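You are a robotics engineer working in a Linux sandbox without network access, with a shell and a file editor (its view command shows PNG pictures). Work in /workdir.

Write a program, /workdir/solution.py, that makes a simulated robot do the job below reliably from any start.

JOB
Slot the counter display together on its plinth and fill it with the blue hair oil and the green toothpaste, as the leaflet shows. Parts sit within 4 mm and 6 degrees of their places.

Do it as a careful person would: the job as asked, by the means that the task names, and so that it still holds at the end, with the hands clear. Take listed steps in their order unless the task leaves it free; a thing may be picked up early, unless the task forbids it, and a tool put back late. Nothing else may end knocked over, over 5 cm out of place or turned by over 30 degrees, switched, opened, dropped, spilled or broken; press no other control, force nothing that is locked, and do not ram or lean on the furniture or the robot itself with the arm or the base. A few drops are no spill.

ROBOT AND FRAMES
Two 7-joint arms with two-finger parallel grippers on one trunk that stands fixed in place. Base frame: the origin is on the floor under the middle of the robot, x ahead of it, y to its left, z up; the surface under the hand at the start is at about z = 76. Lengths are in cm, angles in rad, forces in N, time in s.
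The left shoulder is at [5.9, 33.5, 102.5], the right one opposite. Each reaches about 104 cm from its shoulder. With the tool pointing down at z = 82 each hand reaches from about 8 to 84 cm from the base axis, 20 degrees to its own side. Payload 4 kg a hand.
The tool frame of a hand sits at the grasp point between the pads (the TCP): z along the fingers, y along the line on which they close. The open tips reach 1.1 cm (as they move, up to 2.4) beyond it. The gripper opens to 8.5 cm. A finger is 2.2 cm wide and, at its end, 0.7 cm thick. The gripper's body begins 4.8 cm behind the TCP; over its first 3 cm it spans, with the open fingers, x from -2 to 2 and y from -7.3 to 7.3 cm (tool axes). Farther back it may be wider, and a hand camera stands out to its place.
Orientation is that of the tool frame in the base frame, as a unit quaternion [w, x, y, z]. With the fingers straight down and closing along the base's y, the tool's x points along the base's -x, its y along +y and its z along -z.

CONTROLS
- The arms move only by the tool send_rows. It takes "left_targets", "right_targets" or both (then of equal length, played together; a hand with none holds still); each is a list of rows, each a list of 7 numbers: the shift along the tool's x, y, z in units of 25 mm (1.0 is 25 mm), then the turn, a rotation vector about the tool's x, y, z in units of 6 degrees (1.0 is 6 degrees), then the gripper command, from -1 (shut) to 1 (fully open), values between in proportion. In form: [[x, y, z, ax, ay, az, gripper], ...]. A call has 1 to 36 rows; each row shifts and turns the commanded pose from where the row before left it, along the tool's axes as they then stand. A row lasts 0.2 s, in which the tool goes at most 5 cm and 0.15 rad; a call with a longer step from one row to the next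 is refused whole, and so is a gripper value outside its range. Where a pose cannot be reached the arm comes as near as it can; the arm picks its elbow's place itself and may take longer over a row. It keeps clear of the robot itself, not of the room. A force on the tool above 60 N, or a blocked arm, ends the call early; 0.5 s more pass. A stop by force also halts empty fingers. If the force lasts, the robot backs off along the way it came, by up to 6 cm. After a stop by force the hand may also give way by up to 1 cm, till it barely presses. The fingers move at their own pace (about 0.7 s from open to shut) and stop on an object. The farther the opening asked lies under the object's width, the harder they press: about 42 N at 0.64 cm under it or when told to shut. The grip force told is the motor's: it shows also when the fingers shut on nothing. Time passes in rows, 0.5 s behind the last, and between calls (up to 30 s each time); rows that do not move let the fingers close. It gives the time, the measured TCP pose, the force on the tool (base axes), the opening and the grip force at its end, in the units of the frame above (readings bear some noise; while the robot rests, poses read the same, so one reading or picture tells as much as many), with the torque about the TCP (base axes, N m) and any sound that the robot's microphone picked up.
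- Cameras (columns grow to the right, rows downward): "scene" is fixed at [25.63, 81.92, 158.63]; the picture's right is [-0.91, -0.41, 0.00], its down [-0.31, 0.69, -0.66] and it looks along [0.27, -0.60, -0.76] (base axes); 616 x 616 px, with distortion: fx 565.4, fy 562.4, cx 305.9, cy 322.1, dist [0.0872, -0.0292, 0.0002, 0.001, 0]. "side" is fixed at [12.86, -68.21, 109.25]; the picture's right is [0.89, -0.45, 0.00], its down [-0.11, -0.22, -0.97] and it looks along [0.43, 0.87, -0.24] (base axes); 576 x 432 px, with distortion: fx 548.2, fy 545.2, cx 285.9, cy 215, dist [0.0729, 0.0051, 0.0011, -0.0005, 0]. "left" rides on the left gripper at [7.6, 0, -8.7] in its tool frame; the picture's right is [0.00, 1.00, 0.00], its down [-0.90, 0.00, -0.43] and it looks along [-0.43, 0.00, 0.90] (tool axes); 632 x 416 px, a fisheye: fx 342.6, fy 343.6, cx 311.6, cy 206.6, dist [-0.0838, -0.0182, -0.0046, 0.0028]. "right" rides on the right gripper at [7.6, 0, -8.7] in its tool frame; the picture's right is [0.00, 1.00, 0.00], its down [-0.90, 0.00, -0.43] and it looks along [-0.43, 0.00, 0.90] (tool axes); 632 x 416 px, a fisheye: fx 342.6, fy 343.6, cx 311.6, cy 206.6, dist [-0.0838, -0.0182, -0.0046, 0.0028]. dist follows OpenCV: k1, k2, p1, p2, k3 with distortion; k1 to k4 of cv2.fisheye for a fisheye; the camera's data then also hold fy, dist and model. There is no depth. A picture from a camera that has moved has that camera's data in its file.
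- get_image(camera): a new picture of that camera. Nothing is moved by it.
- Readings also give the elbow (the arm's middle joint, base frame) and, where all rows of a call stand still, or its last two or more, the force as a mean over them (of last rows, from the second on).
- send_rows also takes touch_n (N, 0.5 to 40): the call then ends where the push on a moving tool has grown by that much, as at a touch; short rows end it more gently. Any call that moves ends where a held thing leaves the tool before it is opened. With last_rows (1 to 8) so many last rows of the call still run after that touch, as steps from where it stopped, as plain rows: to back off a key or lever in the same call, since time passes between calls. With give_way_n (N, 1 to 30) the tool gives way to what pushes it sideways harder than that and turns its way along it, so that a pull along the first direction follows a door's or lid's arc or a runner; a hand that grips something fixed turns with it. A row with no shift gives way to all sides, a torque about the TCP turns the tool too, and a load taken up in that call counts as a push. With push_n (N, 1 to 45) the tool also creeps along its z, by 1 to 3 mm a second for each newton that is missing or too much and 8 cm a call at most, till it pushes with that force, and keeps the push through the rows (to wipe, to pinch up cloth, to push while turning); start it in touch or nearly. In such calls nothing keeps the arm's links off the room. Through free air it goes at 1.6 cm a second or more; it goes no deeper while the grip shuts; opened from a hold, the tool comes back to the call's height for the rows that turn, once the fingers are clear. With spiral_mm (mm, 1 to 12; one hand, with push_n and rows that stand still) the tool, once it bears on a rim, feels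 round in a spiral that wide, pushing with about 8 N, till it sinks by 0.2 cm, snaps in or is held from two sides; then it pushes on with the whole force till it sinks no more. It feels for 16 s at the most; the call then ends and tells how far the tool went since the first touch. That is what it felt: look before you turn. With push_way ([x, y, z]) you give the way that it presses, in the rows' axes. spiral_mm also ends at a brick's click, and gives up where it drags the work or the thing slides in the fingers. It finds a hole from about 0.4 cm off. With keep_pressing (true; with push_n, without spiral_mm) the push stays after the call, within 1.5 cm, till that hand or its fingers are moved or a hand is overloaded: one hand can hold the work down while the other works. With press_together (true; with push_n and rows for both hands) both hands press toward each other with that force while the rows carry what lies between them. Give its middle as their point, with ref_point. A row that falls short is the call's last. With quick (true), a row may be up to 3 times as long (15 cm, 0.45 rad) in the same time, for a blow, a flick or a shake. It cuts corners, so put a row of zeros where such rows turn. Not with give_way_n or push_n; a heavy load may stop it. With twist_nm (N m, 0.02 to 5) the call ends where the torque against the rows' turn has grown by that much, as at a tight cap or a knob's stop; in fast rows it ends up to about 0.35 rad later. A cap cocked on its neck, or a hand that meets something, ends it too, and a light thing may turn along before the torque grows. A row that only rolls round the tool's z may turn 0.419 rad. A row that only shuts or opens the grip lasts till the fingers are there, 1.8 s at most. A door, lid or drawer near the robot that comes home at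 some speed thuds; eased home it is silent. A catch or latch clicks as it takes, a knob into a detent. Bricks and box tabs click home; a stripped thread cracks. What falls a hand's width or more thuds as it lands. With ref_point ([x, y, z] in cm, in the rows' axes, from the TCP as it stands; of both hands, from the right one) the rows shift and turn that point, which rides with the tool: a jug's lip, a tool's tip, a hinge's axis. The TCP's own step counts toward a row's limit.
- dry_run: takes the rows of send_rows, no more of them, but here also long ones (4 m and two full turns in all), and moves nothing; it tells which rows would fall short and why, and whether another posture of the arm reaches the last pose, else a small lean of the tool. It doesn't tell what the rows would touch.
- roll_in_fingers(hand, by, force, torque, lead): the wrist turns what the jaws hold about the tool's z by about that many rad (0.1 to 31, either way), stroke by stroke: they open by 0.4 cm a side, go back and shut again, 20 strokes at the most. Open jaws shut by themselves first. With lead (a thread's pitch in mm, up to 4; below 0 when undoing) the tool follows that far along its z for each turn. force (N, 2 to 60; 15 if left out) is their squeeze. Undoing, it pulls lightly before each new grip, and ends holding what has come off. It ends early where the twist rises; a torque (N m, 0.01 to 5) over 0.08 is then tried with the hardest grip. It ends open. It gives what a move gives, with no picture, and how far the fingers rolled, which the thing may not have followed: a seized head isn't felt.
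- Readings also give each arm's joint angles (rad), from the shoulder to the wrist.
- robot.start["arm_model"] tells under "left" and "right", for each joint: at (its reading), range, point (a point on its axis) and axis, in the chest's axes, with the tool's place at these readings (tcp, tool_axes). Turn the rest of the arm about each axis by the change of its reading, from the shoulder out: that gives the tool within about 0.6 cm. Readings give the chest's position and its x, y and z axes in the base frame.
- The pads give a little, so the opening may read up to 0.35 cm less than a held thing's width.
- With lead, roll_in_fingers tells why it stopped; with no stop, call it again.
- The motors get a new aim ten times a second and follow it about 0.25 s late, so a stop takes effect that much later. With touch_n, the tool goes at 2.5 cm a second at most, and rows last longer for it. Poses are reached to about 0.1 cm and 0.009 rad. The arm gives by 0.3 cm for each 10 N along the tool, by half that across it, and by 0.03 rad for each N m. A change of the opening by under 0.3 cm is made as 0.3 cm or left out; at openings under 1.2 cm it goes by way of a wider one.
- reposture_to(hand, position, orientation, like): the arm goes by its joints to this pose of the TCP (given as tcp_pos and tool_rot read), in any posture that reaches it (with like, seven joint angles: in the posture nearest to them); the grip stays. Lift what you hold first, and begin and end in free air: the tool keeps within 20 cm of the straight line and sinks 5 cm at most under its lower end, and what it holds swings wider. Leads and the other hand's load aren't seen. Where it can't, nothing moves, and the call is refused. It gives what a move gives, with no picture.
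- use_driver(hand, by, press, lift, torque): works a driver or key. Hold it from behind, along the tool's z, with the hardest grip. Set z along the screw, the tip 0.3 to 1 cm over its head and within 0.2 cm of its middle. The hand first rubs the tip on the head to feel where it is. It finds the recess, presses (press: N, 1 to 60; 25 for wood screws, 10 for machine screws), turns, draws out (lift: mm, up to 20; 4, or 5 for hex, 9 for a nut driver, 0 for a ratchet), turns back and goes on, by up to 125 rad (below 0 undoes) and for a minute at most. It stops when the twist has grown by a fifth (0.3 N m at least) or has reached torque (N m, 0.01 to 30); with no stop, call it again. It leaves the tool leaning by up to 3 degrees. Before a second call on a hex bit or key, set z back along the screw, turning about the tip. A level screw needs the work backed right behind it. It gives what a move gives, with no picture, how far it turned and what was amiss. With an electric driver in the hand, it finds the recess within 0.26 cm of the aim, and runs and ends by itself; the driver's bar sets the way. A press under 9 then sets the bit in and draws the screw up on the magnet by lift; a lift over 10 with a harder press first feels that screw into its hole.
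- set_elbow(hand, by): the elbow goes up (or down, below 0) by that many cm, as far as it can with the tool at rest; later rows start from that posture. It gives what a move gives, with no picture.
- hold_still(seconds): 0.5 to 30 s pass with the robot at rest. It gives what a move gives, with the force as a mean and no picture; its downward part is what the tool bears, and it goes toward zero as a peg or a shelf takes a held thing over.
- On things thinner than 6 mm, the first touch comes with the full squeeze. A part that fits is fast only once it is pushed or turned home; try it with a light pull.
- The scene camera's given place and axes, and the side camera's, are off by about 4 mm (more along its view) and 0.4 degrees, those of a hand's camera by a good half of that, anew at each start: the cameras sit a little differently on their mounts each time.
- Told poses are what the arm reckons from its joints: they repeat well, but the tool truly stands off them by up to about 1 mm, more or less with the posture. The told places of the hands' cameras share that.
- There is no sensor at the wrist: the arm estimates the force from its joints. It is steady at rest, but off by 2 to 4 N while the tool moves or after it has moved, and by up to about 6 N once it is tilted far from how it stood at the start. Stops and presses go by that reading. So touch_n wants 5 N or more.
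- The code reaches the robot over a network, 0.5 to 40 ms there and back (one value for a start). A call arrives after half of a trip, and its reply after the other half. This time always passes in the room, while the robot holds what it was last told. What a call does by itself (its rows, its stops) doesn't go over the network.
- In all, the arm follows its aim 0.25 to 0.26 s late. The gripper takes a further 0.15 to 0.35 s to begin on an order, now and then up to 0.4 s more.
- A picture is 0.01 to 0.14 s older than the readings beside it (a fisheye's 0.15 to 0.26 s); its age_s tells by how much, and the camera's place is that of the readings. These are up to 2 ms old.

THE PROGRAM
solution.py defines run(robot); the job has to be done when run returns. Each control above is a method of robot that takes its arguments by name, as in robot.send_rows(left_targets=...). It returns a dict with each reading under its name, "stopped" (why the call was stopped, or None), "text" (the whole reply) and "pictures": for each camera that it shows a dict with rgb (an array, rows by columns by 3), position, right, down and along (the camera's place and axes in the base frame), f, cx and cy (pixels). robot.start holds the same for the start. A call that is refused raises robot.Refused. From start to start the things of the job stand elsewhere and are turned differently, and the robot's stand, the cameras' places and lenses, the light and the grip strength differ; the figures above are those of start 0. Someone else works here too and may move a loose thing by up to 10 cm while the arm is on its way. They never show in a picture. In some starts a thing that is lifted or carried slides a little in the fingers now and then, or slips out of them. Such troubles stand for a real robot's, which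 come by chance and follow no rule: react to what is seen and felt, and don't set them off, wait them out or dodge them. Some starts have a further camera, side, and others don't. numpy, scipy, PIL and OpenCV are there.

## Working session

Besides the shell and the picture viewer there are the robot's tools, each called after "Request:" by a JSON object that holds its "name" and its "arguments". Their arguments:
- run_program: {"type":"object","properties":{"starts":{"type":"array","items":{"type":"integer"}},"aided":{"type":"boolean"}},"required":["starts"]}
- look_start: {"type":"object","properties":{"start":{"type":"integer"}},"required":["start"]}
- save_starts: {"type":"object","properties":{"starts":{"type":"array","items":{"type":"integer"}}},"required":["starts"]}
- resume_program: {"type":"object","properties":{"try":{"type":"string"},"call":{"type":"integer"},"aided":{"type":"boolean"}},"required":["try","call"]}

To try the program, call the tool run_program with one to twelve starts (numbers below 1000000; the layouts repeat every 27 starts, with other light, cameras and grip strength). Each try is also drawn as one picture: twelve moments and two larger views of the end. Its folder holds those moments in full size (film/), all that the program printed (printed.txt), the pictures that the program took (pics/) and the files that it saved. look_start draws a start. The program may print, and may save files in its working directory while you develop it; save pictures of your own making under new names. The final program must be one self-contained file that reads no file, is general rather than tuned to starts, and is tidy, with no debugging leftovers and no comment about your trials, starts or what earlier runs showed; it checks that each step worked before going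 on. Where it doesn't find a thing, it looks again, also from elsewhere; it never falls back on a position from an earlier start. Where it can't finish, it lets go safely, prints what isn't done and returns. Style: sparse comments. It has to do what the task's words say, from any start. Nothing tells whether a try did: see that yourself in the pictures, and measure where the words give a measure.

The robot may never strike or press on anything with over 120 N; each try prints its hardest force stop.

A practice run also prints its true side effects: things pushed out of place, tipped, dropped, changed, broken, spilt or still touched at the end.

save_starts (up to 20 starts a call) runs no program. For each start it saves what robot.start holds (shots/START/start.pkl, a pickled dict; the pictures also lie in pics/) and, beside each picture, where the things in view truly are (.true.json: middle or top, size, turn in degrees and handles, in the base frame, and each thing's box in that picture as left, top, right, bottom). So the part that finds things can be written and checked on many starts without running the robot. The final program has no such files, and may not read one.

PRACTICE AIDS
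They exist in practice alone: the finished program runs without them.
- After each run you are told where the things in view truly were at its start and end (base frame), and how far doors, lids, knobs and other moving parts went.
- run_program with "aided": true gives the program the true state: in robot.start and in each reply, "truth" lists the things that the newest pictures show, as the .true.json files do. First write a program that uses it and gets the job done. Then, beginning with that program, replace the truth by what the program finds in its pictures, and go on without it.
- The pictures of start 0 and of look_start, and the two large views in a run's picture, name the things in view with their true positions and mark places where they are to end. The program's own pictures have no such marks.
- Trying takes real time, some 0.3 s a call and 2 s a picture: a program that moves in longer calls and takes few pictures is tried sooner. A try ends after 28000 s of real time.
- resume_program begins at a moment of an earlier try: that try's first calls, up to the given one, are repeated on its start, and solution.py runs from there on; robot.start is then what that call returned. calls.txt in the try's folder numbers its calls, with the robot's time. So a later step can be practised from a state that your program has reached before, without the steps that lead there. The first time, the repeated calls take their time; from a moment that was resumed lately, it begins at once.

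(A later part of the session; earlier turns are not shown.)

```bash
cd /workdir && cat src/a_geom.py src/b_shapes.py src/c_hand.py
```

```text
"""Builds the counter display and fills it, in the leaflet's order. Lengths are in cm, angles in rad."""
import copy
import itertools
from collections import namedtuple
from functools import cached_property, lru_cache

import cv2
import numpy as np
from scipy import ndimage
from scipy.spatial.transform import Rotation

TABLE = 76.0
HANDS = ("left", "right")
X, Y, Z = np.eye(3)
DEG = np.pi / 180


class Trouble(Exception):
    """A step went wrong; the thing, if given, may not be where it was last seen."""

    def __init__(self, words, thing=None):
        super().__init__(words)
        self.thing = thing


# ---------------------------------------------------------------- poses

def rot(vector):
    return cv2.Rodrigues(np.asarray(vector, float))[0]


def rotvec(matrix):
    return Rotation.from_matrix(matrix[:3, :3]).as_rotvec()


def pose(position=(0, 0, 0), rotation=np.eye(3)):
    T = np.eye(4)
    T[:3, :3], T[:3, 3] = rotation, position
    return T


def inv(T):
    return np.linalg.inv(T)


def apply(T, points):
    return np.asarray(points, float) @ T[:3, :3].T + T[:3, 3]


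def shifted(T, by):
    return pose(T[:3, 3] + by, T[:3, :3])


def nudge(six):
    return pose(six[:3], rot(six[3:]))


def offset(A, B):
    D = inv(A) @ B
    return np.r_[D[:3, 3], rotvec(D)]


def apart(A, B):
    d = offset(A, B)
    return np.linalg.norm(d[:3]), np.linalg.norm(d[3:])


def unit(v):
    return v / (np.linalg.norm(v, axis=-1, keepdims=True) + 1e-12)


def wrap(angle):
    return (angle + np.pi) % (2 * np.pi) - np.pi


def heading(v):
    return np.arctan2(v[1], v[0])


class Boxes:
    """Oriented boxes, for lines of sight and for clearances."""

    def __init__(self, items):
        items = list(items)
        self.R = np.array([T[:3, :3] for T, _ in items], np.float32).reshape(-1, 3, 3)
        self.centre = np.array([T[:3, 3] for T, _ in items], np.float32).reshape(-1, 3)
        self.half = np.array([h for _, h in items], np.float32).reshape(-1, 3)

    def hit(self, eye, points, grow=0.0):
        """The share of the way from the eye to each point at which the first box is met, or 1."""
        if not len(self.half) or not len(points):
            return np.ones(len(points), np.float32)
        origin = ((eye - self.centre)[:, None] @ self.R).astype(np.float32)
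        step = 1 / ((points - eye).astype(np.float32) @ self.R + 1e-9)
        middle, spread = -origin * step, (self.half[:, None] + grow) * np.abs(step)
        lo, hi = middle - spread, middle + spread
        enter = np.maximum(np.maximum(lo[..., 0], lo[..., 1]), lo[..., 2])
        leave = np.minimum(np.minimum(hi[..., 0], hi[..., 1]), hi[..., 2])
        return np.where((enter < leave) & (enter < 1) & (enter > 0), enter, 1).min(0)

    def hide(self, eye, points, grow=0.0):
        return self.hit(eye, points, grow) < 1

    def gap(self, points, limit=6.0):
        lo, hi = points.min(0), points.max(0)
        span = (np.abs(self.R) @ self.half[..., None])[..., 0] + limit
        near = ((self.centre + span > lo) & (self.centre - span < hi)).all(1)
        if not near.any():
            return limit
        q = np.abs((points.astype(np.float32) - self.centre[near, None]) @ self.R[near]) - self.half[near, None]
        inside = np.minimum(np.maximum(np.maximum(q[..., 0], q[..., 1]), q[..., 2]), 0)
        out = np.maximum(q, 0)
        return min(limit, float((np.sqrt(np.einsum("bpk,bpk->bp", out, out)) + inside).min()))


def box(x0, x1, y0, y1, z0, z1):
    lo, hi = np.array([x0, y0, z0], float), np.array([x1, y1, z1], float)
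    return pose((lo + hi) / 2), np.abs(hi - lo) / 2


def beam(a, b, half_x, half_y):
    a, b = np.asarray(a, float), np.asarray(b, float)
    z = unit(b - a)
    y = unit(np.cross(z, X if abs(z[0]) < 0.9 else Y))
    return pose((a + b) / 2, np.c_[np.cross(y, z), y, z]), np.array([half_x, half_y, np.linalg.norm(b - a) / 2])


def moved(T, boxes):
    return [(T @ B, half) for B, half in boxes]


def lattice(boxes, step, inset=0.0, shell=False):
    out = []
    for T, half in boxes:
        half = np.maximum(half - inset, 0)
        axes = [np.linspace(-h, h, int(np.ceil(2 * h / step)) + 1) for h in half]
        grid = np.stack(np.meshgrid(*axes), -1).reshape(-1, 3)
        out.append(apply(T, grid[(np.abs(grid) > half - 1e-6).any(1)] if shell else grid))
    return np.vstack(out)


# ---------------------------------------------------------------- the parts; each has its origin in the middle of its foot

SPAN = 10.8                       # grooves, shelf slots and header notches, from the middle
PITCH = 3.8
PLINTH_TOP, GROOVE_FLOOR = 2.2, 0.6
RED_TAB, YELLOW_TAB, FORK = (-3.4, 4.7), (1.7, 6.7), (5.1, 14.0)    # y and z of the seats on a side panel
NOTCH = 1.5


def prism(loops, axis, lo, hi):
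    """Edges of an extruded outline (anticlockwise) with holes (clockwise): ends, face normals, sharpness."""
    w, u, v = np.roll(np.eye(3), -axis, 0)
    edges = []
    for loop in loops:
        corners = np.array([a * u + b * v for a, b in loop])
        ends = np.roll(corners, -1, 0)
        normals = unit(np.cross(ends - corners, w))
        for a, b, n, before in zip(corners, ends, normals, np.roll(normals, 1, 0)):
            edges += [(a + lo * w, b + lo * w, n, -w, True), (a + hi * w, b + hi * w, n, w, True),
                      (a + lo * w, a + hi * w, n, before, n @ before < 0.6)]
    return edges


def oblong(x, y, length, width, radius=0.0):
    loop = []
    for k, (sx, sy) in enumerate(((1, 1), (-1, 1), (-1, -1), (1, -1))):
        for a in (k + np.linspace(0, 1, 3 if radius else 1)) * np.pi / 2:
            loop.append((x + sx * (length / 2 - radius) + radius * np.cos(a),
                         y + sy * (width / 2 - radius) + radius * np.sin(a)))
    return loop


def loft(sections, sides=24):
    """Edges of a smooth body through sections of (height, half length, half width, squareness)."""
    a = (np.arange(sides) + 0.5) * 2 * np.pi / sides
    c, s = np.cos(a), np.sin(a)
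    rings = [np.c_[rx * np.sign(c) * np.abs(c) ** (2 / e), ry * np.sign(s) * np.abs(s) ** (2 / e), np.full(sides, z)]
             for z, rx, ry, e in sections]
    normals = [unit(np.cross(np.roll(low, -1, 0) - low, high - low)) for low, high in zip(rings, rings[1:])]
    edges = [(low[i], high[i], n[i], n[i - 1], False) for low, high, n in zip(rings, rings[1:], normals) for i in range(sides)]
    for ring, below, above in zip(rings, [[-Z] * sides] + normals, normals + [[Z] * sides]):
        edges += [(ring[i - 1], ring[i], below[i - 1], above[i - 1], below[i - 1] @ above[i - 1] < 0.2) for i in range(sides)]
    return edges


class Shape:
    """Prints are edges at which the colour ends within a face; it lies to their right."""

    def __init__(self, colour, edges, boxes, patches=None, prints=(), step=0.3):
        rows = []
        for k, (a, b, n1, n2, sharp) in enumerate([*edges, *prints]):
            count = max(1, int(round(np.linalg.norm(b - a) / step)))
            rows += [np.r_[a + (b - a) * (i + 0.5) / count, (b - a) / count, n1, n2, sharp, k >= len(edges)] for i in range(count)]
        rows = np.array(rows)
        self.points, self.along, self.n1, self.n2 = (rows[:, i:i + 3] for i in (0, 3, 6, 9))
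        self.sharp, self.printed = rows[:, 12:].T > 0
        self.outward = np.where(self.printed[:, None], np.cross(self.n1, self.along), self.n1 + self.n2)
        self.colour, self.boxes, self.solid = colour, boxes, Boxes(boxes)
        self.paint = np.random.default_rng(0).permutation(lattice(patches or boxes, 0.7, inset=0.3))
        self.hull = lattice(boxes, 1.0, shell=True)
        self.lo, self.hi = self.hull.min(0), self.hull.max(0)
        self.middle, self.axis = (self.lo + self.hi) / 2, np.eye(3)[np.argmax(self.hi - self.lo)]


class Bulk:
    """Something that only hides and obstructs."""
    colour = None

    def __init__(self, *boxes):
        self.boxes = list(boxes)


def plinth_shape():
    edges = prism([oblong(0, 0, 25, 15)], 2, 0, PLINTH_TOP)
    for x in (-SPAN, SPAN):
        edges += prism([oblong(x, 0, 0.9, 12.4)[::-1]], 2, GROOVE_FLOOR, PLINTH_TOP)[1::3]
    return Shape("wood", edges, [box(-12.5, 12.5, -7.5, 7.5, 0, PLINTH_TOP)],
                 [box(-10, 10, -7.3, 7.3, PLINTH_TOP, PLINTH_TOP)], step=0.4)


def panel_shape():
    def tab(y, z):
        return [(y + 0.9, z), (y + 0.9, z + 0.9), (y + 0.65, z + 1.3), (y - 0.65, z + 1.3), (y - 0.9, z + 0.9), (y - 0.9, z)]

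    low, high = RED_TAB[1], YELLOW_TAB[1]
    outline = [(-6, 0), (6, 0), (6, 16.5), (5.55, 16.5), (5.4, 16.2), (5.4, FORK[1]), (4.8, FORK[1]), (4.8, 16.2), (4.65, 16.5),
               (4.2, 16.5), (4.2, high), *tab(*YELLOW_TAB), (-0.8, high), (-0.8, low), *tab(*RED_TAB), (-6, low)]
    blocks = [(-6, 6, 0, low), (-0.8, 6, low, high), (4.2, 6, high, FORK[1]), (4.2, 4.6, FORK[1], 16.5), (5.6, 6, FORK[1], 16.5)]
    blocks += [(y - 0.75, y + 0.75, z, z + 1.2) for y, z in (RED_TAB, YELLOW_TAB)]
    return Shape("navy", prism([outline], 0, -0.3, 0.3), [box(-0.3, 0.3, *b) for b in blocks])


def shelf_shape(colour, length, width, radius):
    holes = [(-SPAN, 0.95, 2.12, 0)] + [(i * PITCH, length, width, radius) for i in range(-2, 3)] + [(SPAN, 0.95, 2.12, 0)]
    loops = [oblong(0, 0, 24, 4.4)] + [oblong(x, 0, *size)[::-1] for x, *size in holes]
    cuts = [-12] + [x + s * l / 2 for x, l, _, _ in holes for s in (-1, 1)] + [12]
    boxes = [box(-12, 12, s * width / 2, s * 2.2, 0, 0.5) for s in (-1, 1)]
    boxes += [box(a, b, -width / 2 - 0.1, width / 2 + 0.1, 0, 0.5) for a, b in zip(cuts[::2], cuts[1::2])]
    return Shape(colour, prism(loops, 2, 0, 0.5), boxes)


def header_shape():
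    def notch(x):
        return [(x - 0.6, 0), (x - 0.4, 0.6), (x - 0.4, NOTCH), (x + 0.4, NOTCH), (x + 0.4, 0.6), (x + 0.6, 0)]

    outline = [(-12.5, 0), *notch(-SPAN), *notch(SPAN), (12.5, 0), (12.5, 7.5), (-12.5, 7.5)]
    blocks = [(-12.5, 12.5, NOTCH, 7.5), (-10.1, 10.1, 0, NOTCH), (-12.5, -11.5, 0, NOTCH), (11.5, 12.5, 0, NOTCH)]
    return Shape("navy", prism([[(z, x) for x, z in outline[::-1]]], 1, -0.2, 0.2),
                 [box(a, b, -0.2, 0.2, c, d) for a, b, c, d in blocks])


def bottle_shape():
    body = loft([(0, 1.12, 0.75, 3.3), (0.55, 1.33, 0.93, 3.3), (6.5, 1.33, 0.93, 3.3), (7.3, 1.06, 0.82, 2.8), (8.6, 0.5, 0.48, 2)])
    edges = [edge for edge in body if edge[0][2] < 8] + loft([(8.62, 0.78, 0.78, 2), (10.55, 0.78, 0.78, 2)])
    label = [(x, 0.93 * (1 - abs(x / 1.33) ** 3.3) ** 0.3, z) for z, s in ((0.9, 1.02), (5.75, -1.02)) for x in np.linspace(-s, s, 5)]
    prints = [(a, b, s * Y, s * Y, True) for s in (-1, 1) for corners in [np.multiply(label, [s, s, 1])]
              for a, b in zip(corners, np.roll(corners, 1, 0))]
    boxes = [box(-1.27, 1.27, -0.4, 0.4, 0.6, 6.4), box(-0.9, 0.9, -0.82, 0.82, 0.5, 6.6), box(-0.35, 0.35, -0.35, 0.35, 0, 9),
             box(-0.53, 0.53, -0.53, 0.53, 8.62, 10.5)]
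    patches = [box(-0.9, 0.9, -0.7, 0.7, 5.9, 8.1), box(-1.2, 1.2, -0.7, 0.7, 0, 1), *(box(s, 1.3 * s, -0.4, 0.4, 1, 6) for s in (-1, 1))]
    return Shape("blue", edges, boxes, patches, prints, step=0.2)


PLINTH, PANEL, HEADER = plinth_shape(), panel_shape(), header_shape()
YELLOW, RED = shelf_shape("yellow", 2.45, 2.22, 0), shelf_shape("red", 3.05, 2.25, 0.5)
CARTON = Shape("green", prism([oblong(0, 0, 2.1, 1.9)], 2, 0, 11), [box(-1.05, 1.05, -0.95, 0.95, 0, 11)], step=0.2)
BOTTLE = bottle_shape()


# ---------------------------------------------------------------- the robot's own shape

UPPER_ARM, FOREARM, WRIST = 42.1, 31.4, 31.0
LENS = np.array([7.6, 0, -8.7])
DOWN = np.diag([-1.0, 1, -1])


def tip(width):
    return np.sqrt(5.7 ** 2 - (width / 2 - 0.5) ** 2) - 3.26


def finger_boxes(width):
    y, z = width / 2, tip(width)
    boxes = []
    for s in (-1, 1):
        boxes += [box(-1.1, 1.1, s * y, s * (y + 0.7), z - 3.75, z),
                  box(-0.8, 0.8, s * (y + 0.7), s * (y + 1.3), z - 4.3, z - 0.6),
                  box(-1.4, 1.4, s * (y + 0.2), s * (y + 3.1), z - 5.7, z - 4.2),
                  beam((0, s * (y + 0.9), z - 5.2), (0, s * 1.3, -8.4), 1.9, 0.6),
                  beam((0, s * (y + 2.6), z - 5.3), (0, s * 6.3, z - 10), 1.2, 0.6)]
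    return boxes + [box(-1.6, 1.6, -3, 3, -6.5, -5), box(-2, 2, -5, 5, -10, -6.5)]


BODY_BOXES = [box(-3.7, 3.7, -3.7, 3.7, -15, -9.5), box(-4, 4, -4, 4, -WRIST - 3, -15), box(0, 8, -4.7, 4.7, -19, -14.5),
              box(6.3, 10, -1.5, 1.5, -12.3, -8.1), box(3, 8, -0.8, 0.8, -14, -10.7), box(-5.6, -3.3, -1.6, 1.6, -12, -8.3)]


def tool_pose(readings, hand):
    w, *xyz = readings[hand + "_tool_rot"]
    return pose(readings[hand + "_tcp_pos"], Rotation.from_quat([*xyz, w]).as_matrix())


def shoulder(hand):
    return np.array([5.9, 33.5 if hand == "left" else -33.5, 102.5])


def arm_boxes(readings, hand):
    T, elbow = tool_pose(readings, hand), np.array(readings[hand + "_elbow"])
    links = [beam(shoulder(hand) - 30 * Z, shoulder(hand), 6, 6), beam(shoulder(hand), elbow, 6.5, 6.5),
             beam(elbow, apply(T, -WRIST * Z), 6, 6), (pose(elbow), np.full(3, 6.5))]
    return moved(T, finger_boxes(readings[hand + "_width"]) + BODY_BOXES) + links
```

```bash
cd /workdir && cat src/d_vision.py
```

```text
# ---------------------------------------------------------------- pictures

# hue and its tolerance in degrees, saturation from and to, greatest brightness against the table cloth
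COLOURS = {"red": (2, 11, 0.15, 0.4, 2), "wood": (26, 11, 0.12, 0.3, 2), "yellow": (47, 9, 0.2, 0.45, 2),
           "green": (102, 25, 0.14, 0.3, 2), "teal": (178, 14, 0.25, 0.5, 2), "blue": (204, 10, 0.22, 0.45, 2),
           "navy": (228, 15, 0.12, 0.36, 0.85)}


def ramp(value, lo, hi):
    return np.clip((value - lo) / (hi - lo), 0, 1)


def sample(image, uv):
    uv = uv.astype(np.float32)
    return cv2.remap(image, uv[..., 0], uv[..., 1], cv2.INTER_LINEAR, borderMode=cv2.BORDER_REPLICATE)


class Unknown:
    """A pose to be estimated, and its spread about where it is expected, along and about its own axes."""

    def __init__(self, T, spread):
        self.T, self.expected, self.spread = T.copy(), T.copy(), np.maximum(spread, 1e-5)


class View:
    """A picture. The camera truly stands at its told place, moved by its mount's error and by the arm's."""

    def __init__(self, name, picture, mount, readings):
        self.name, self.data, self.mount = name, picture, mount
        u, _, v = np.linalg.svd(np.c_[picture["right"], picture["down"], picture["along"]])
        self.told = pose(picture["position"], u @ v)
        self.sag = Unknown(np.eye(4), np.repeat([0.05, 0.0015], 3))
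        self.focal = np.array([picture["f"], picture.get("fy", picture["f"])])
        self.centre = np.array([picture["cx"], picture["cy"]])
        self.size = np.array(picture["rgb"].shape[1::-1])
        boxes = []
        for hand in HANDS:
            own = moved(tool_pose(readings, hand), finger_boxes(readings[hand + "_width"]))
            boxes += own if hand == name else arm_boxes(readings, hand)
        self.robot = Boxes(boxes)
        self.image = cv2.GaussianBlur(np.asarray(picture["rgb"], np.float32), (0, 0), 0.6)
        self.slopes = [cv2.Scharr(self.image, -1, dx, 1 - dx) / 32 for dx in (1, 0)]
        self.hsv = cv2.cvtColor(cv2.GaussianBlur(self.image, (0, 0), 0.5) / self.white(), cv2.COLOR_RGB2HSV)
        self.maps = {}

    @property
    def T(self):
        return self.told @ self.mount.T @ self.sag.T

    def white(self):
        uv, seen = self.project(lattice([box(35, 75, -30, 60, TABLE, TABLE)], 1.0))
        cloth = self.at(self.image, uv[seen]) if seen.sum() > 100 else self.image[::8, ::8].reshape(-1, 3)
        return np.maximum(np.median(cloth[cloth.min(1) >= np.percentile(cloth.min(1), 75)], 0), 30)

    def at(self, image, uv):
        uv = np.clip(np.round(uv), 0, self.size - 1).astype(int)
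        return image[uv[..., 1], uv[..., 0]]

    def colour(self, name):
        if name not in self.maps:
            hue, tolerance, pale, full, bright = COLOURS[name]
            off = np.abs((self.hsv[..., 0] - hue + 180) % 360 - 180)
            self.maps[name] = (ramp(off, 1.4 * tolerance, 0.7 * tolerance) * ramp(self.hsv[..., 1], pale, full)
                               * ramp(self.hsv[..., 2], bright + 0.2, bright) * ramp(self.hsv[..., 2], 0.04, 0.12))
        return self.maps[name]

    def project(self, points):
        q = apply(inv(self.T), points)
        k = np.r_[self.data.get("dist", []), np.zeros(5)]
        r = np.hypot(q[..., 0], q[..., 1]) + 1e-9
        angle = np.arctan2(r, q[..., 2])
        if self.data.get("model") == "fisheye":
            a2 = angle ** 2
            flat = q[..., :2] * (angle * (1 + a2 * (k[0] + a2 * (k[1] + a2 * (k[2] + a2 * k[3])))) / r)[..., None]
        else:
            x, y = (q[..., i] / np.maximum(q[..., 2], 1e-3) for i in (0, 1))
            r2 = x * x + y * y
            gain = 1 + r2 * (k[0] + r2 * (k[1] + r2 * k[4]))
            flat = np.stack([x * gain + 2 * k[2] * x * y + k[3] * (r2 + 2 * x * x),
                             y * gain + k[2] * (r2 + 2 * y * y) + 2 * k[3] * x * y], -1)
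        uv = flat * self.focal + self.centre
        return uv, (angle < 0.98) & (uv > 3).all(-1) & (uv < self.size - 4).all(-1)

    def cast(self, things):
        """For each pixel, the distance to the robot or the first of the things, and that thing's number or -1."""
        pixels = np.stack(np.meshgrid(*(np.arange(1, n, 3.0) for n in self.size)), -1)
        lens = np.array([[self.focal[0], 0, self.centre[0]], [0, self.focal[1], self.centre[1]], [0, 0, 1]])
        model = cv2.fisheye if self.data.get("model") == "fisheye" else cv2
        flat = model.undistortPoints(pixels.reshape(-1, 1, 2), lens, np.array(self.data.get("dist", np.zeros(4)), float))[:, 0]
        far = apply(self.T, 300 * unit(np.c_[flat, np.ones(len(flat))]))
        depths = 300 * np.array([self.robot.hit(self.T[:3, 3], far, 0.2)] + [Boxes(t.boxes()).hit(self.T[:3, 3], far) for t in things])
        return [cv2.resize(layer.reshape(pixels.shape[:2]).astype(np.float32), self.size.tolist(), interpolation=cv2.INTER_NEAREST)
                for layer in (depths.min(0), depths.argmin(0) - 1)]

    def close_to(self, point):
        return np.linalg.norm(point - self.T[:3, 3]) < 45 and self.project(point)[1]

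    def sees(self, points, others=None):
        uv, seen = self.project(points)
        eye = self.T[:3, 3]
        seen[seen] = ~self.robot.hide(eye, points[seen], 0.15)
        if others is not None:
            seen[seen] = ~others.hide(eye, points[seen], 0.08)
        return uv, seen


class Outline:
    """The edges of a shape that a view should show, and what the picture holds across each of them."""

    def __init__(self, view, shape, T, others, reach):
        self.view = view
        eye = apply(inv(T), view.T[:3, 3])
        sight = unit(eye - shape.points)
        front1, front2 = ((sight * n).sum(1) > 0 for n in (shape.n1, shape.n2))
        i = np.flatnonzero((front1 != front2) | (shape.sharp & front1))
        i = i[~shape.solid.hide(eye, shape.points[i], -0.03)]
        uv, seen = view.sees(apply(T, shape.points[i]), others)
        i, self.uv = i[seen], uv[seen]
        self.local, self.count = shape.points[i], len(i)
        if self.count < 8:
            return
        self.points = apply(T, self.local)
        jacobian = np.stack([view.project(self.points + 0.01 * a)[0] - self.uv for a in (X, Y, Z)], -1) / 0.01
        along = np.einsum("nij,nj->ni", jacobian, shape.along[i] @ T[:3, :3].T)
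        outward = np.einsum("nij,nj->ni", jacobian, shape.outward[i] @ T[:3, :3].T)
        normal = unit(along[:, ::-1] * [1, -1])
        self.normal = normal * np.where((normal * outward).sum(1) < 0, -1, 1)[:, None]
        self.gain = np.einsum("ni,nij->nj", self.normal, jacobian)
        beside = self.points + 2.5 * self.gain / (self.gain ** 2).sum(1, keepdims=True)
        self.rim = (front1 != front2)[i] & ~shape.solid.hide(eye, eye + 3 * (apply(inv(T), beside) - eye)) | shape.printed[i]
        self.weight = np.minimum(np.linalg.norm(along, axis=1) / 3, 1) * np.where(self.rim, 1, 0.5)
        self.steps = np.arange(-reach, reach + 0.1, 0.5)
        across = self.uv[:, None] + self.steps[:, None] * self.normal[:, None]
        slope = sum(sample(s, across) * self.normal[:, None, k, None] for k, s in enumerate(view.slopes))
        tint = slope - slope.mean(-1, keepdims=True)
        self.contrast = np.sqrt((slope ** 2).mean(-1) + 3 * (tint ** 2).mean(-1))
        paint = sample(view.colour(shape.colour), across)
        falls = -ndimage.gaussian_filter1d(paint, 2.5, axis=1, order=1, mode="nearest") * 6
        self.merit = self.contrast / (self.contrast + 12) + 0.6 * falls * self.rim[:, None]

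    def motion(self, T, points):
        """Pixels across each edge for each unit of shift and turn in the frame T."""
        gain = self.gain @ T[:3, :3]
        return np.c_[gain, np.cross(apply(inv(T), points), gain)]

    def match(self, width):
        c = self.contrast
        peak = (c[:, 1:-1] >= c[:, :-2]) & (c[:, 1:-1] > c[:, 2:]) & (c[:, 1:-1] > 2.5)
        worth = peak * np.maximum(self.merit[:, 1:-1], 0.01) * np.exp(-0.5 * (self.steps[1:-1] / width) ** 2)
        rows, k = np.arange(self.count), worth.argmax(1) + 1
        before, at, after = (c[rows, np.clip(k + d, 0, c.shape[1] - 1)] for d in (-2, 0, 2))
        self.miss = self.steps[k] + np.clip((after - before) / (2 * np.maximum(2 * at - before - after, 1e-3)), -0.5, 0.5)
        self.found = self.uv + self.miss[:, None] * self.normal
        self.trust = peak[rows, k - 1] * ramp(at, 2, 9)


class Body(Unknown):
    """Things that are fitted to the pictures as one rigid whole."""

    def __init__(self, things, spread, frame=None):
        super().__init__(things[0].T if frame is None else frame, np.array(spread, float))
        self.members = [(thing, inv(self.T) @ thing.T) for thing in things]
        self.support, self.shown, self.error, self.backing = 0.0, 0.0, self.spread, np.zeros(6)

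    def put(self, T):
        self.T = T
        for thing, place in self.members:
            thing.T = T @ place

    def outlines(self, views, scene, reach):
        out = []
        for thing, _ in self.members:
            if thing.shape.colour is None:
                continue
            others = Boxes(b for other in scene if other is not thing for b in other.boxes())
            lines = [Outline(view, thing.shape, thing.T, others, reach) for view in views]
            out += [(thing, line) for line in lines if line.count >= 8]
        return out

    def grope(self, views, scene, rng):
        """Finds the best overlap of edges within the spread, by sampling from coarse to fine."""
        mean, root = offset(self.expected, self.T) / self.spread, np.eye(6) * 1.3
        for _ in range(2):
            start = mean
            lines = [line for _, line in self.outlines(views, scene, 24)]
            if not lines:
                return
            motion = np.vstack([line.motion(self.T, line.points) for line in lines]) * self.spread
            merit = np.vstack([line.merit * line.weight[:, None] for line in lines]).astype(np.float32)
            weight = np.concatenate([line.weight for line in lines])
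            some = rng.permutation(len(motion))[:700]
            motion, merit = motion[some], merit[some] / weight[some].sum()
            last = merit.shape[1] - 1
            for _ in range(5):
                blur = np.clip(0.6 * np.sqrt(((motion @ root) ** 2).sum(1).mean()), 0.5, 4)
                table = ndimage.gaussian_filter1d(merit, blur, axis=1)
                table[:, [0, -1]] = 0
                tries = mean + rng.standard_normal((700, 6)) @ root.T
                cells = np.clip((2 * (tries - start) @ motion.T + last / 2 + 0.5).astype(np.int32), 0, last)
                score = table.ravel()[cells + np.arange(len(some)) * (last + 1)].sum(1) - 0.003 * (tries ** 2).sum(1)
                best = tries[np.argsort(-score)[:35]]
                mean = best[:12].mean(0)
                root = np.linalg.cholesky((best - mean).T @ (best - mean) / len(best) + 1e-6 * np.eye(6))
            self.put(self.expected @ nudge(mean * self.spread))


def adjust(matches, unknowns, scale):
    """Robust least squares over bodies and cameras; gives the covariance."""
    slot = {id(u): slice(6 * k, 6 * k + 6) for k, u in enumerate(unknowns)}
    stiffness = np.concatenate([u.spread for u in unknowns]) ** -2.0
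    for _ in range(3):
        H = np.diag(stiffness)
        g = -stiffness * np.concatenate([offset(u.expected, u.T) for u in unknowns])
        for body, thing, line in matches:
            points = apply(thing.T, line.local)
            miss = ((line.found - line.view.project(points)[0]) * line.normal).sum(1)
            weight = line.weight * line.trust / (1 + (miss / scale) ** 2) ** 2
            camera = -line.motion(line.view.T, points)
            terms = [(slot[id(u)], J) for u, J in ((body, line.motion(body.T, points)), (line.view.mount, camera),
                                                   (line.view.sag, camera)) if id(u) in slot]
            for a, Ja in terms:
                g[a] += Ja.T @ (weight * miss)
                for b, Jb in terms:
                    H[a, b] += (Ja.T * weight) @ Jb
        step = np.linalg.solve(H, g)
        for u in unknowns:
            u.T = u.T @ nudge(step[slot[id(u)]])
            if isinstance(u, Body):
                u.put(u.T)
    return np.linalg.inv(H)


def settle(bodies, views, scene, cameras=(), widths=(2.0, 1.3, 1.0)):
    """Draws the bodies, and the given camera errors, to the nearest edges, and notes how well they then fit."""
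    def matches(width):
        found = [(body, thing, line) for body in bodies for thing, line in body.outlines(views, scene, 6)]
        for _, _, line in found:
            line.match(width)
        return found

    for width in widths:
        error = np.sqrt(np.diag(adjust(matches(width), [*bodies, *cameras], width)))
    final = matches(1.0)
    for k, body in enumerate(bodies):
        lines = [line for owner, _, line in final if owner is body]
        body.error = error[6 * k:6 * k + 6]
        body.shown = sum((line.weight * line.rim).sum() for line in lines)
        hits = sum((line.weight * line.rim * line.trust * ramp(np.abs(line.miss), 1.5, 0.7)).sum() for line in lines)
        body.support = hits / (body.shown + 2)
        if lines:
            stake = np.vstack([np.abs(line.motion(body.T, line.points)) * line.weight[:, None] for line in lines])
            hit = np.concatenate([line.trust * ramp(np.abs(line.miss), 1.5, 0.7) for line in lines])
            body.backing = hit @ stake / (stake.sum(0) + 1e-6)


class Thing:
    def __init__(self, name, shape, T=None):
        self.name, self.shape, self.T = name, shape, T

    def boxes(self):
        return [] if self.T is None else moved(self.T, self.shape.boxes)

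    @property
    def middle(self):
        return apply(self.T, self.shape.middle)


class Scan:
    """Where above the table the colours lie, as several views agree on it. Known things are left out."""
    CELL, CORNER = 0.5, np.array([12, -60, TABLE])

    def __init__(self, views, known):
        self.views, self.known = views, [thing for thing in known if thing.T is not None]
        self.casts = [view.cast(self.known) for view in views]
        self.sights, self.paints, self.levels = {}, {}, {}
        self.grid = self.CORNER[:2] + self.CELL * np.dstack(np.mgrid[:176, :300])

    def sight(self, view, depth, z):
        points = np.dstack([self.grid, np.full(self.grid.shape[:2], z)])
        uv, seen = view.project(points)
        return uv.astype(np.float32), seen & (np.linalg.norm(points - view.T[:3, 3], axis=-1) < view.at(depth, uv) + 0.3)

    def paint(self, view, owner, colour):
        taken = np.isin(owner, [k for k, thing in enumerate(self.known) if thing.shape.colour == colour])
        free = cv2.erode(np.float32(~taken), np.ones((9, 9)))
        filled = cv2.erode(cv2.dilate(view.colour(colour) * free, np.ones((7, 7))), np.ones((5, 5)))
        return np.dstack([filled * free, free])

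    def level(self, colour, z):
        z = round(z * 2) / 2
        if z not in self.sights:
            self.sights[z] = [self.sight(view, depth, z) for view, (depth, _) in zip(self.views, self.casts)]
        if colour not in self.paints:
            self.paints[colour] = [self.paint(view, owner, colour) for view, (_, owner) in zip(self.views, self.casts)]
        if (colour, z) not in self.levels:
            looks = np.array([sample(paint, uv) * seen[..., None] for paint, (uv, seen) in zip(self.paints[colour], self.sights[z])])
            votes, voters = looks[..., 0], looks[..., 1]
            mean = np.expm1(np.log1p(4 * votes).sum(0) / (0.7 + voters.sum(0))) / 4
            self.levels[colour, z] = (mean * ramp(votes.sum(0), 0.5, 1.5)).astype(np.float32)
        return self.levels[colour, z]

    def volume(self, colour):
        return np.dstack([self.level(colour, TABLE + self.CELL * k) for k in range(46)])

    def spot(self, colour, near):
        """The middle of the strongest patch of a colour, by preference close to a point."""
        volume = ndimage.gaussian_filter(self.volume(colour) ** 2, 1.5)
        volume *= (0.3 + ramp(np.linalg.norm(self.grid - near[:2], axis=-1), 45, 15))[..., None]
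        return self.CORNER + self.CELL * np.array(np.unravel_index(volume.argmax(), volume.shape)) if volume.max() > 0.01 else None

    def tumble(self, shape, spot, rng):
        """Poses, turned any way, in which a shape covers its colours round a spot; best first."""
        volume, corners = self.volume(shape.colour), lattice(shape.boxes, 30) - shape.middle

        def score(turns, middles, count):
            cells = (turns @ (shape.paint[:count] - shape.middle).T + (middles - self.CORNER)[..., None]) / self.CELL
            lowest = (turns[:, 2] @ corners.T).min(1) + middles[:, 2]
            return ndimage.map_coordinates(volume, cells.swapaxes(0, 1), order=1).mean(1) - 0.3 * np.maximum(TABLE - lowest, 0)

        cells = np.argwhere(volume > 0.02)
        odds = volume[tuple(cells.T)] ** 3.0 * np.exp(-np.sum((self.CORNER + self.CELL * cells - spot) ** 2, axis=1) / 20)
        anchors = self.CORNER + self.CELL * rng.choice(cells, 40000, p=odds / odds.sum())
        turns = Rotation.from_quat(rng.standard_normal((40000, 4))).as_matrix()
        square = Rotation.create_group("O").as_matrix()[rng.integers(24, size=20000)]
        turns[::2] = Rotation.from_rotvec(rng.uniform(0, 2 * np.pi, (20000, 1)) * Z).as_matrix() @ square
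        middles = anchors - (turns @ (rng.choice(shape.paint, 40000) - shape.middle)[..., None])[..., 0]
        scores = score(turns, middles, 40)
        for keep, step in ((300, 1.0), (150, 0.5), (100, 0.25), (100, 0.1)):
            best = np.argsort(-scores)[:keep]
            turns, middles = turns[best], middles[best]
            scores = score(turns, middles, 150)
            for _ in range(60):
                noise = rng.standard_normal((keep, 6)) * step * (rng.random((keep, 6)) < 0.5)
                tries = turns @ Rotation.from_rotvec(0.25 * noise[:, 3:]).as_matrix(), middles + (turns @ noise[:, :3, None])[..., 0]
                new = score(*tries, 150)
                better = new > scores
                turns[better], middles[better], scores[better] = tries[0][better], tries[1][better], new[better]
        found = []
        for k in np.argsort(-scores):
            T = pose(middles[k] - turns[k] @ shape.middle, turns[k])
            marks = apply(T, shape.hull[::7])
            if all(np.linalg.norm(marks[:, None] - apply(other, shape.hull), axis=-1).min(1).max() > 1.2 for _, other in found):
                found.append((scores[k], T))
        return found

    def search(self, members, count, near=None, radius=None):
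        """The likeliest poses on the table for a rigid group of (shape, place in the group), best first."""
        marks = [(shape.colour, point, 1 / len(members) / len(points)) for shape, place in members
                 for points in [apply(place, shape.paint[:200 // len(members)])] for point in points]
        rows, columns = self.grid.shape[:2]
        pad = int(max(np.hypot(*point[:2]) for _, point, _ in marks) / self.CELL) + 2
        padded = {key: np.pad(self.level(key[0], TABLE + key[1] / 2), pad)
                  for key in {(colour, round(point[2] * 2)) for colour, point, _ in marks}}
        yaws = np.arange(0, 360, 4) * DEG
        scores = np.zeros((len(yaws), rows, columns), np.float32)
        for score, yaw in zip(scores, yaws):
            turn = rot(yaw * Z)
            for colour, point, share in marks:
                i, j = pad + np.round((turn @ point)[:2] / self.CELL).astype(int)
                score += np.float32(share) * padded[colour, round(point[2] * 2)][i:i + rows, j:j + columns]
        if near is not None:
            scores *= np.linalg.norm(self.grid - near[:2], axis=-1) < radius
        found = []
        for _ in range(count):
            k, i, j = np.unravel_index(scores.argmax(), scores.shape)
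            found.append((float(scores[k, i, j]), pose([*self.grid[i, j], TABLE], rot(yaws[k] * Z))))
            scores[np.abs(wrap(yaws - yaws[k])) < 14 * DEG, max(i - 4, 0):i + 5, max(j - 4, 0):j + 5] = 0
        return found

    def blob(self, colour, heights):
        """The strongest patch of a colour at these heights, as points on the table."""
        level = cv2.GaussianBlur(np.mean([self.level(colour, TABLE + h) for h in heights], 0), (0, 0), 2)
        if level.max() < 0.1:
            return None
        labels, _ = ndimage.label(level > 0.72 * level.max())
        return self.grid[labels == labels.flat[level.argmax()]]
```

```bash
cd /workdir && cat src/e_arms.py src/f_table.py
```

```text
# ---------------------------------------------------------------- moving

def aimed(yaw, tilt=0.0):
    """Tool axes that point down and by tilt toward yaw, with the camera behind."""
    return rot(yaw * Z) @ rot(-tilt * Y) @ DOWN


def lean_and_yaw(T):
    axis = np.cross(-Z, T[:3, 2])
    lean = unit(axis) * np.arctan2(np.linalg.norm(axis), -T[2, 2])
    return lean, heading(-rot(-lean) @ T[:3, 0])


def glide(A, B, turn=None, step=3.0, angle=0.12):
    """Poses from A to B, turning about the vertical by turn, or else the short way."""
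    (lean_a, yaw_a), (lean_b, yaw_b) = lean_and_yaw(A), lean_and_yaw(B)
    turn = wrap(yaw_b - yaw_a) if turn is None else turn
    way = B[:3, 3] - A[:3, 3]
    count = max(1, int(np.ceil(max(np.linalg.norm(way) / step, np.hypot(turn, np.linalg.norm(lean_b - lean_a)) / angle))))
    return [pose(A[:3, 3] + s * way, rot(lean_a + s * (lean_b - lean_a)) @ aimed(yaw_a + s * turn))
            for s in np.arange(1, count + 1) / count]


def strain(hand, T):
    """Below 0 where the arm is at ease, 1 where its elbow or wrist is close to a limit."""
    way = apply(T, -WRIST * Z) - shoulder(hand)
    stretch, way = np.linalg.norm(way), unit(way)
    dip = np.arccos(np.clip((stretch ** 2 + FOREARM ** 2 - UPPER_ARM ** 2) / (2 * stretch * FOREARM), -1, 1))
    bend = np.arccos((np.cos(dip) * way - np.sin(dip) * unit(Z - way[2] * way)) @ T[:3, 2])
    return max((stretch - 67) / 5.6, (40 - stretch) / 9, (bend - 1.66) / 0.3)


def eased(hand, T):
    """The pose leaned away from the robot as far as the arm needs."""
    axis = rot(bearing(hand, T) * Z) @ -Y
    leaned = (pose(T[:3, 3], rot(angle * DEG * axis) @ T[:3, :3]) for angle in range(40))
    return next((P for P in leaned if strain(hand, P) < 1), T)


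def bearing(hand, T):
    return heading(apply(T, -WRIST * Z) - shoulder(hand))


def wind(hand, T, about=165 * DEG):
    """How far the last joints are wound from having the camera face the shoulder; they allow about one turn."""
    side = 1 if hand == "left" else -1
    return about + wrap(side * (lean_and_yaw(T)[1] - bearing(hand, T)) - about)


def turn_between(hand, A, wound, B):
    side = 1 if hand == "left" else -1
    return side * (wind(hand, B) - wound) + wrap(bearing(hand, B) - bearing(hand, A))


BODY_POINTS = lattice(BODY_BOXES, 1.8, shell=True)


@lru_cache(maxsize=None)
def hand_points(width):
    boxes = finger_boxes(width)
    return np.vstack([lattice([boxes[0], boxes[5]], 0.45, shell=True), lattice(boxes, 1.0, shell=True), BODY_POINTS])


class Arms:
    def __init__(self, robot):
        self.robot, self.now = robot, robot.start
        self.aim = {hand: self.tool(hand) for hand in HANDS}
        self.jaw = {hand: self.width(hand) for hand in HANDS}
        self.resting = True

    def tool(self, hand):
        return tool_pose(self.now, hand)

    def width(self, hand):
        return self.now[hand + "_width"]

    def force(self, hand):
        return np.array(self.now[hand + "_force"])

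    def holds(self, hand):
        return self.now[hand + "_grasp_force"] > 1.5 and self.width(hand) > 0.2

    def wound(self, hand):
        q = self.now[hand + "_joint angles"]
        return wind(hand, self.aim[hand], np.pi - q[6] - q[4] * np.cos(q[5]))

    def rows(self, hand, poses):
        jaw = np.clip(self.jaw[hand] / 4.25 - 1, -1, 1)
        steps = [offset(A, B) for A, B in zip([self.aim[hand], *poses], poses)]
        return {hand + "_targets": [np.r_[d[:3] / 2.5, d[3:] / (6 * DEG), jaw].tolist() for d in steps]}

    def reaches(self, hand, poses):
        try:
            return "short" not in self.robot.dry_run(**self.rows(hand, poses[::-int(np.ceil(len(poses) / 30))][::-1]))["text"]
        except self.robot.Refused:
            return False

    def follow(self, hand, poses, **options):
        """Plays the poses, a row each; gives the reason if the robot stopped on the way."""
        for i in range(0, len(poses), 36):
            self.now = self.robot.send_rows(**self.rows(hand, poses[i:i + 36]), **options)
            self.resting = False
            aim, tool = poses[i:i + 36][-1], self.tool(hand)
            distance, angle = apart(aim, tool)
            astray = self.now["stopped"] or distance > 0.6 or angle > 0.04
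            self.aim[hand] = tool if astray else aim if options else aim @ nudge(0.25 * offset(aim, tool))
            if astray:
                return self.now["stopped"] or "fell short"
        return None

    def line(self, hand, T, step=2.0, **options):
        return self.follow(hand, glide(self.aim[hand], T, step=step), **options)

    def exactly(self, hand, T, points, within=0.06):
        """Goes to T, and corrects till the given points of the tool frame are read to be in place."""
        stopped = self.line(hand, T, 1.0)
        for _ in range(4):
            if stopped or np.abs(apply(self.tool(hand), points) - apply(T, points))[:, :2].max() < within:
                break
            stopped = self.follow(hand, [self.aim[hand] @ nudge(0.7 * offset(self.tool(hand), T))] * 2)
        return stopped

    def grip(self, hand, width):
        self.jaw[hand] = width
        self.follow(hand, [self.aim[hand]])

    def rest(self, seconds=0.6):
        if not self.resting:
            self.now, self.resting = self.robot.hold_still(seconds=seconds), True



# ---------------------------------------------------------------- what is where

SUNK = PLINTH_TOP - GROOVE_FLOOR
# how far a part goes down from its first touch to its seat
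DEPTH = {PANEL: SUNK, YELLOW: 1.3, RED: 1.3, HEADER: 16.5 - FORK[1] + NOTCH,
         CARTON: YELLOW_TAB[1] + 0.5 - SUNK, BOTTLE: RED_TAB[1] + 0.5 - SUNK}
HALF_TURN = pose(rotation=rot(np.pi * Z))


def flips(shape):
    return [np.eye(4)] + [HALF_TURN] * (shape is not PANEL)


def turned(shape, T, vector):
    return T @ pose(shape.middle, rot(vector)) @ pose(-shape.middle)


class Kit:
    """Things that stand together, with their stand."""

    def __init__(self, name, members, *stand):
        self.name, self.stand, self.members = name, Thing(name, Bulk(*stand)), dict(members)

    def put(self, T):
        self.stand.T = T
        for thing, place in self.members.items():
            thing.T = None if T is None else T @ place

    @property
    def things(self):
        return [self.stand, *self.members]


class Table:
    def __init__(self):
        self.rng = np.random.default_rng(0)
        self.plinth, self.header = Thing("plinth", PLINTH), Thing("header card", HEADER)
        self.yellow, self.red = Thing("yellow shelf", YELLOW), Thing("red shelf", RED)
        self.panels = [Thing("side panel", PANEL) for _ in range(2)]
        self.cartons = [Thing("toothpaste carton", CARTON) for _ in range(5)]
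        self.bottles = [Thing("hair oil bottle", BOTTLE) for _ in range(5)]
        self.steps = [self.panels, [self.yellow], [self.red], self.cartons, self.bottles, [self.header]]
        self.parts = [thing for step in self.steps for thing in step]
        self.kits = [
            Kit("plinth", [(self.plinth, pose())]),
            Kit("shelves", [(self.red, pose((0, -3.8, 1.6))), (self.yellow, pose((0, 3.8, 1.6)))],
                box(-9.6, -8.6, -6.3, 6.3, 0, 1.5), box(8.6, 9.6, -6.3, 6.3, 0, 1.5), box(-9, 9, -0.8, 0.8, 0, 0.5)),
            Kit("side panels", [(panel, pose((x, 0, 0.6))) for panel, x in zip(self.panels, (-4, 4))],
                box(-7.5, 7.5, -7.2, 7.2, 0, 2.2)),
            Kit("goods", [(thing, pose((4.8 * (i - 2), y, 0.6))) for row, y in ((self.bottles, -3), (self.cartons, 3))
                          for i, thing in enumerate(row)], box(-12.2, 12.2, -5.4, 5.4, 0, 3.4)),
            Kit("header card", [(self.header, pose((0, 0, 0.5)))], box(-6, 6, -2.5, 2.5, 0, 2))]
        self.homes = {thing: (kit, place) for kit in self.kits for thing, place in kit.members.items()}
        self.scene = [self.plinth, *self.parts, *(kit.stand for kit in self.kits)]
        self.clutter = []
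        self.placed = {}          # thing: its slot in the display

    @property
    def display(self):
        return [self.plinth, *self.placed]

    def next_step(self):
        return next(filter(None, ([thing for thing in step if thing not in self.placed] for step in self.steps)), [])

    def obstacles(self, *without, also=()):
        boxes = [b for thing in self.scene + self.clutter if thing not in without for b in thing.boxes()]
        return Boxes([*boxes, *also, box(10, 120, -90, 110, TABLE - 20, TABLE)])

    def bearers(self, shape):
        return {PANEL: [], CARTON: [self.yellow], BOTTLE: [self.red]}.get(shape, self.panels)

    def seat(self, shape, slot):
        """Where a part belongs, going by the parts that carry it as they were last seen."""
        if shape is PANEL:
            return self.plinth.T @ pose((slot * SPAN, 0, GROOVE_FLOOR))
        if shape in (CARTON, BOTTLE):
            shelf, = self.bearers(shape)
            along = shelf.T[:3, 0] * np.sign(shelf.T[:3, 0] @ self.plinth.T[:3, 0])
            x, y, z = apply(shelf.T, 0.5 * Z) + slot * PITCH * along
            return pose((x, y, z - DEPTH[shape]), rot(heading(along) * Z))
        y, z = {YELLOW: YELLOW_TAB, RED: RED_TAB, HEADER: (FORK[0], FORK[1] - NOTCH)}[shape]
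        a, b = (apply(panel.T, (0, y, z + DEPTH[shape])) for panel in sorted(self.panels, key=self.placed.get))
        return pose((a + b) / 2 - DEPTH[shape] * Z, rot(heading(b - a) * Z))

    def free_slots(self, shape):
        """The side panels are set from the right, the goods from the left."""
        taken = [slot for thing, slot in self.placed.items() if thing.shape is shape]
        slots = set({PANEL: (-1, 1), CARTON: range(-2, 3), BOTTLE: range(-2, 3)}.get(shape, [0])) - set(taken)
        if any(bearer not in self.placed for bearer in self.bearers(shape)):
            return []
        return sorted(slots, key=lambda slot: np.linalg.norm(self.seat(shape, slot)[:3, 3] - shoulder("right")), reverse=shape is not PANEL)

    def sits(self, thing, slot, slack=1.0):
        shape = thing.shape
        limits = np.array({PANEL: (0.35, 2 * DEG), CARTON: (0.45, 5 * DEG), BOTTLE: (0.45, 5 * DEG)}.get(shape, (0.4, 3 * DEG)))
        middle = pose(shape.middle)
        return any((apart(self.seat(shape, slot) @ flip @ middle, thing.T @ middle) < slack * limits).all() for flip in flips(shape))

    def enter(self, thing):
        """Notes whether a part is in the display, in its stand or loose."""
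        kit, place = self.homes[thing]
        self.placed.pop(thing, None)
        kit.members.pop(thing, None)
        if thing.T is not None:
            self.placed.update((thing, slot) for slot in self.free_slots(thing.shape) if self.sits(thing, slot))
            if np.linalg.norm(thing.middle - apply(kit.stand.T @ place, thing.shape.middle)) < 0.4:
                kit.members[thing] = inv(kit.stand.T) @ thing.T

    def fit(self, things, views, spread, frame=None, cameras=()):
        body = Body(things, spread, frame)
        body.grope(views, self.scene, self.rng)
        settle([body], views, self.scene, cameras)
        return body

    def confirm(self, things, views, spread, frame=None, cameras=()):
        """Corrects the things' poses by the views; false if these show that they are not there."""
        for scale in (1, 3):
            body = self.fit(things, views, np.multiply(spread, scale), frame, cameras)
            note("confirm", things[0].name, len(things), offset(body.expected, body.T), body.support, body.shown)
            if body.support >= 0.55:
                return True
            body.put(body.expected)
        return body.shown < 12

    def find_kit(self, kit, views, near=None):
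        before, best = kit.stand.T, None
        kit.put(None)
        for score, T in Scan(views, [self.plinth, *self.parts]).search([(t.shape, place) for t, place in kit.members.items()], 4, near, 15):
            if best and (score < 0.8 * best[2] or best[0] > 0.7):
                break
            fits = []
            for view in views:
                kit.put(T)
                fits.append(self.fit(kit.things, [view], [0.6, 0.6, 0.2, 0.005, 0.005, 0.05]))
            fits = sorted((body for body in fits if body.shown > 30), key=lambda body: -body.support)
            if len(fits) > 1 and (not best or fits[1].support + score > best[0] + best[2]):
                mean = np.mean([offset(T, body.T) for body in fits[:2]], 0)
                best = fits[1].support, T @ nudge(mean * [1, 1, 0, 0, 0, 1]), score
        note("kit", kit.name, best and (best[0], best[2]))
        found = bool(best) and best[0] > 0.55
        kit.put(best[1] if found else before)
        return found

    def find_display(self, views):
        before = self.plinth.T
        kit = Kit("display", [(thing, inv(before) @ thing.T) for thing in self.display])
        kit.put(before)
        found = self.find_kit(kit, views, before[:3, 3])
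        if not self.placed and self.plinth.T[:3, 1] @ before[:3, 1] < 0:
            self.plinth.T = self.plinth.T @ HALF_TURN
        return found and self.confirm(self.display, views, [0.3, 0.3, 0.06, 0.002, 0.002, 0.02])

    def find_clutter(self, views):
        """The spray bottle, the tape dispenser, and the leaflet that leans back behind the work."""
        self.clutter, scan = [], Scan(views, [self.plinth, *self.parts])
        for colour, levels, height, margin in (("teal", (3, 6, 8, 21, 23), 28, 2.5), ("red", (2, 4, 6), 11.5, 1.5)):
            points = scan.blob(colour, levels)
            if points is not None:
                centre, size, angle = cv2.minAreaRect(points.astype(np.float32))
                a, b = np.clip(np.array(size) / 2, 2.5, 8) + margin
                self.clutter.append(Thing(colour, Bulk(box(-a, a, -b, b, 0, height)), pose((*centre, TABLE), rot(angle * DEG * Z))))
                note("clutter", colour, centre, size, angle)
        back = max(apply(thing.T, thing.shape.hull)[:, 0].max() for thing in [self.plinth, *self.panels])
        self.clutter.append(Thing("leaflet", Bulk(box(0, 20, -8, 60, -10, 32)),
                                  pose((back + 3, self.plinth.T[1, 3], TABLE), rot(22 * DEG * Y))))

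    def calibrate(self, views, mounts):
        """Finds how the cameras sit on their mounts, from the same things seen from many sides."""
        bodies = [Body(kit.things, [1, 1, 0.08, 0.001, 0.001, 0.1]) for kit in self.kits]
        matches = []
        for kit, body in zip(self.kits[:2], bodies):
            for view in views:
                alone = self.fit(kit.things, [view], [0.6, 0.6, 0.3, 0.005, 0.005, 0.02])
                if alone.shown > 60 and alone.support > 0.6:
                    for thing, line in alone.outlines([view], self.scene, 4):
                        line.match(1.0)
                        matches.append((body, thing, line))
                alone.put(alone.expected)
        cameras = [*mounts, *(view.sag for view in views if view.name in HANDS)]
        for scale in (10, 4, 2):
            adjust(matches, bodies + cameras, scale)
        for kit, body in zip(self.kits[2:], bodies[2:]):
            body.put(self.fit(kit.things, views, [0.5, 0.5, 0.05, 0.001, 0.001, 0.03]).T)
        settle(bodies, views, self.scene, cameras)
        note("calibrated", len(matches), [b.support for b in bodies])

    def trial(self, thing, T, views):
        """Fits a part from a rough pose; gives how well the pictures bear it out there, and the pose."""
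        shape, thing.T = thing.shape, T
        spread = [0.5, 0.5, 0.5, *np.minimum(1.0 / np.hypot(*(np.roll(shape.hi - shape.lo, k) for k in (1, 2))), 0.25)]
        body = self.fit([thing], views, spread, T @ pose(shape.middle), [view.sag for view in views])
        for view in views:
            view.sag.T = view.sag.expected
        solid = self.obstacles(thing, *self.clutter, *(kit.stand for kit in self.kits))
        sunk = ramp(-solid.gap(apply(thing.T, shape.hull), 1), 0.3, 1)
        return ((body.support + body.backing.mean()) / 2 - 0.3 * sunk) * ramp(body.shown, 20, 60), thing.T

    def find_loose(self, thing, scan, spot):
        """Fits a part that may lie any way round at a spot; gives how well the pictures bear that out."""
        shape, views = thing.shape, scan.views
        places = [self.seat(shape, slot) for slot in self.free_slots(shape)]
        places += [kit.stand.T @ place for other, (kit, place) in self.homes.items() if other.shape is shape]
        guesses = [T for T in places if np.linalg.norm(apply(T, shape.hull) - spot, axis=1).min() < 2.5]
        rolls = {CARTON: range(0, 90, 30), BOTTLE: range(0, 180, 45)}.get(shape, [0])
        pivot = pose({BOTTLE: 4.3 * Z}.get(shape, shape.middle))
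        found = scan.tumble(shape, spot, self.rng)
        guesses += [T @ pivot @ pose(rotation=rot(end * X) @ rot(roll * DEG * Z)) @ inv(pivot) for score, T in found[:3]
                    for roll in rolls for end in (0, np.pi)[:1 + (shape in (BOTTLE, HEADER))] if score > 0.8 * found[0][0]]
        fits = sorted((self.trial(thing, T, views) for T in guesses), key=lambda fit: -fit[0])
        fits += [self.trial(thing, T @ pose(shift * shape.axis), views) for _, T in fits[:2] for shift in (-2.6, -1.3, 0, 1.3, 2.6)]
        support, thing.T = max(fits, key=lambda fit: fit[0])
        if shape in (YELLOW, RED, CARTON) and thing.T[2, 2] < 0:
            thing.T = turned(shape, thing.T, np.pi * X)
        note("loose", spot, [s for s, _ in found[:3]], sorted([s for s, _ in fits])[:-4:-1], thing=thing, views=views, fits=fits)
        return support
```

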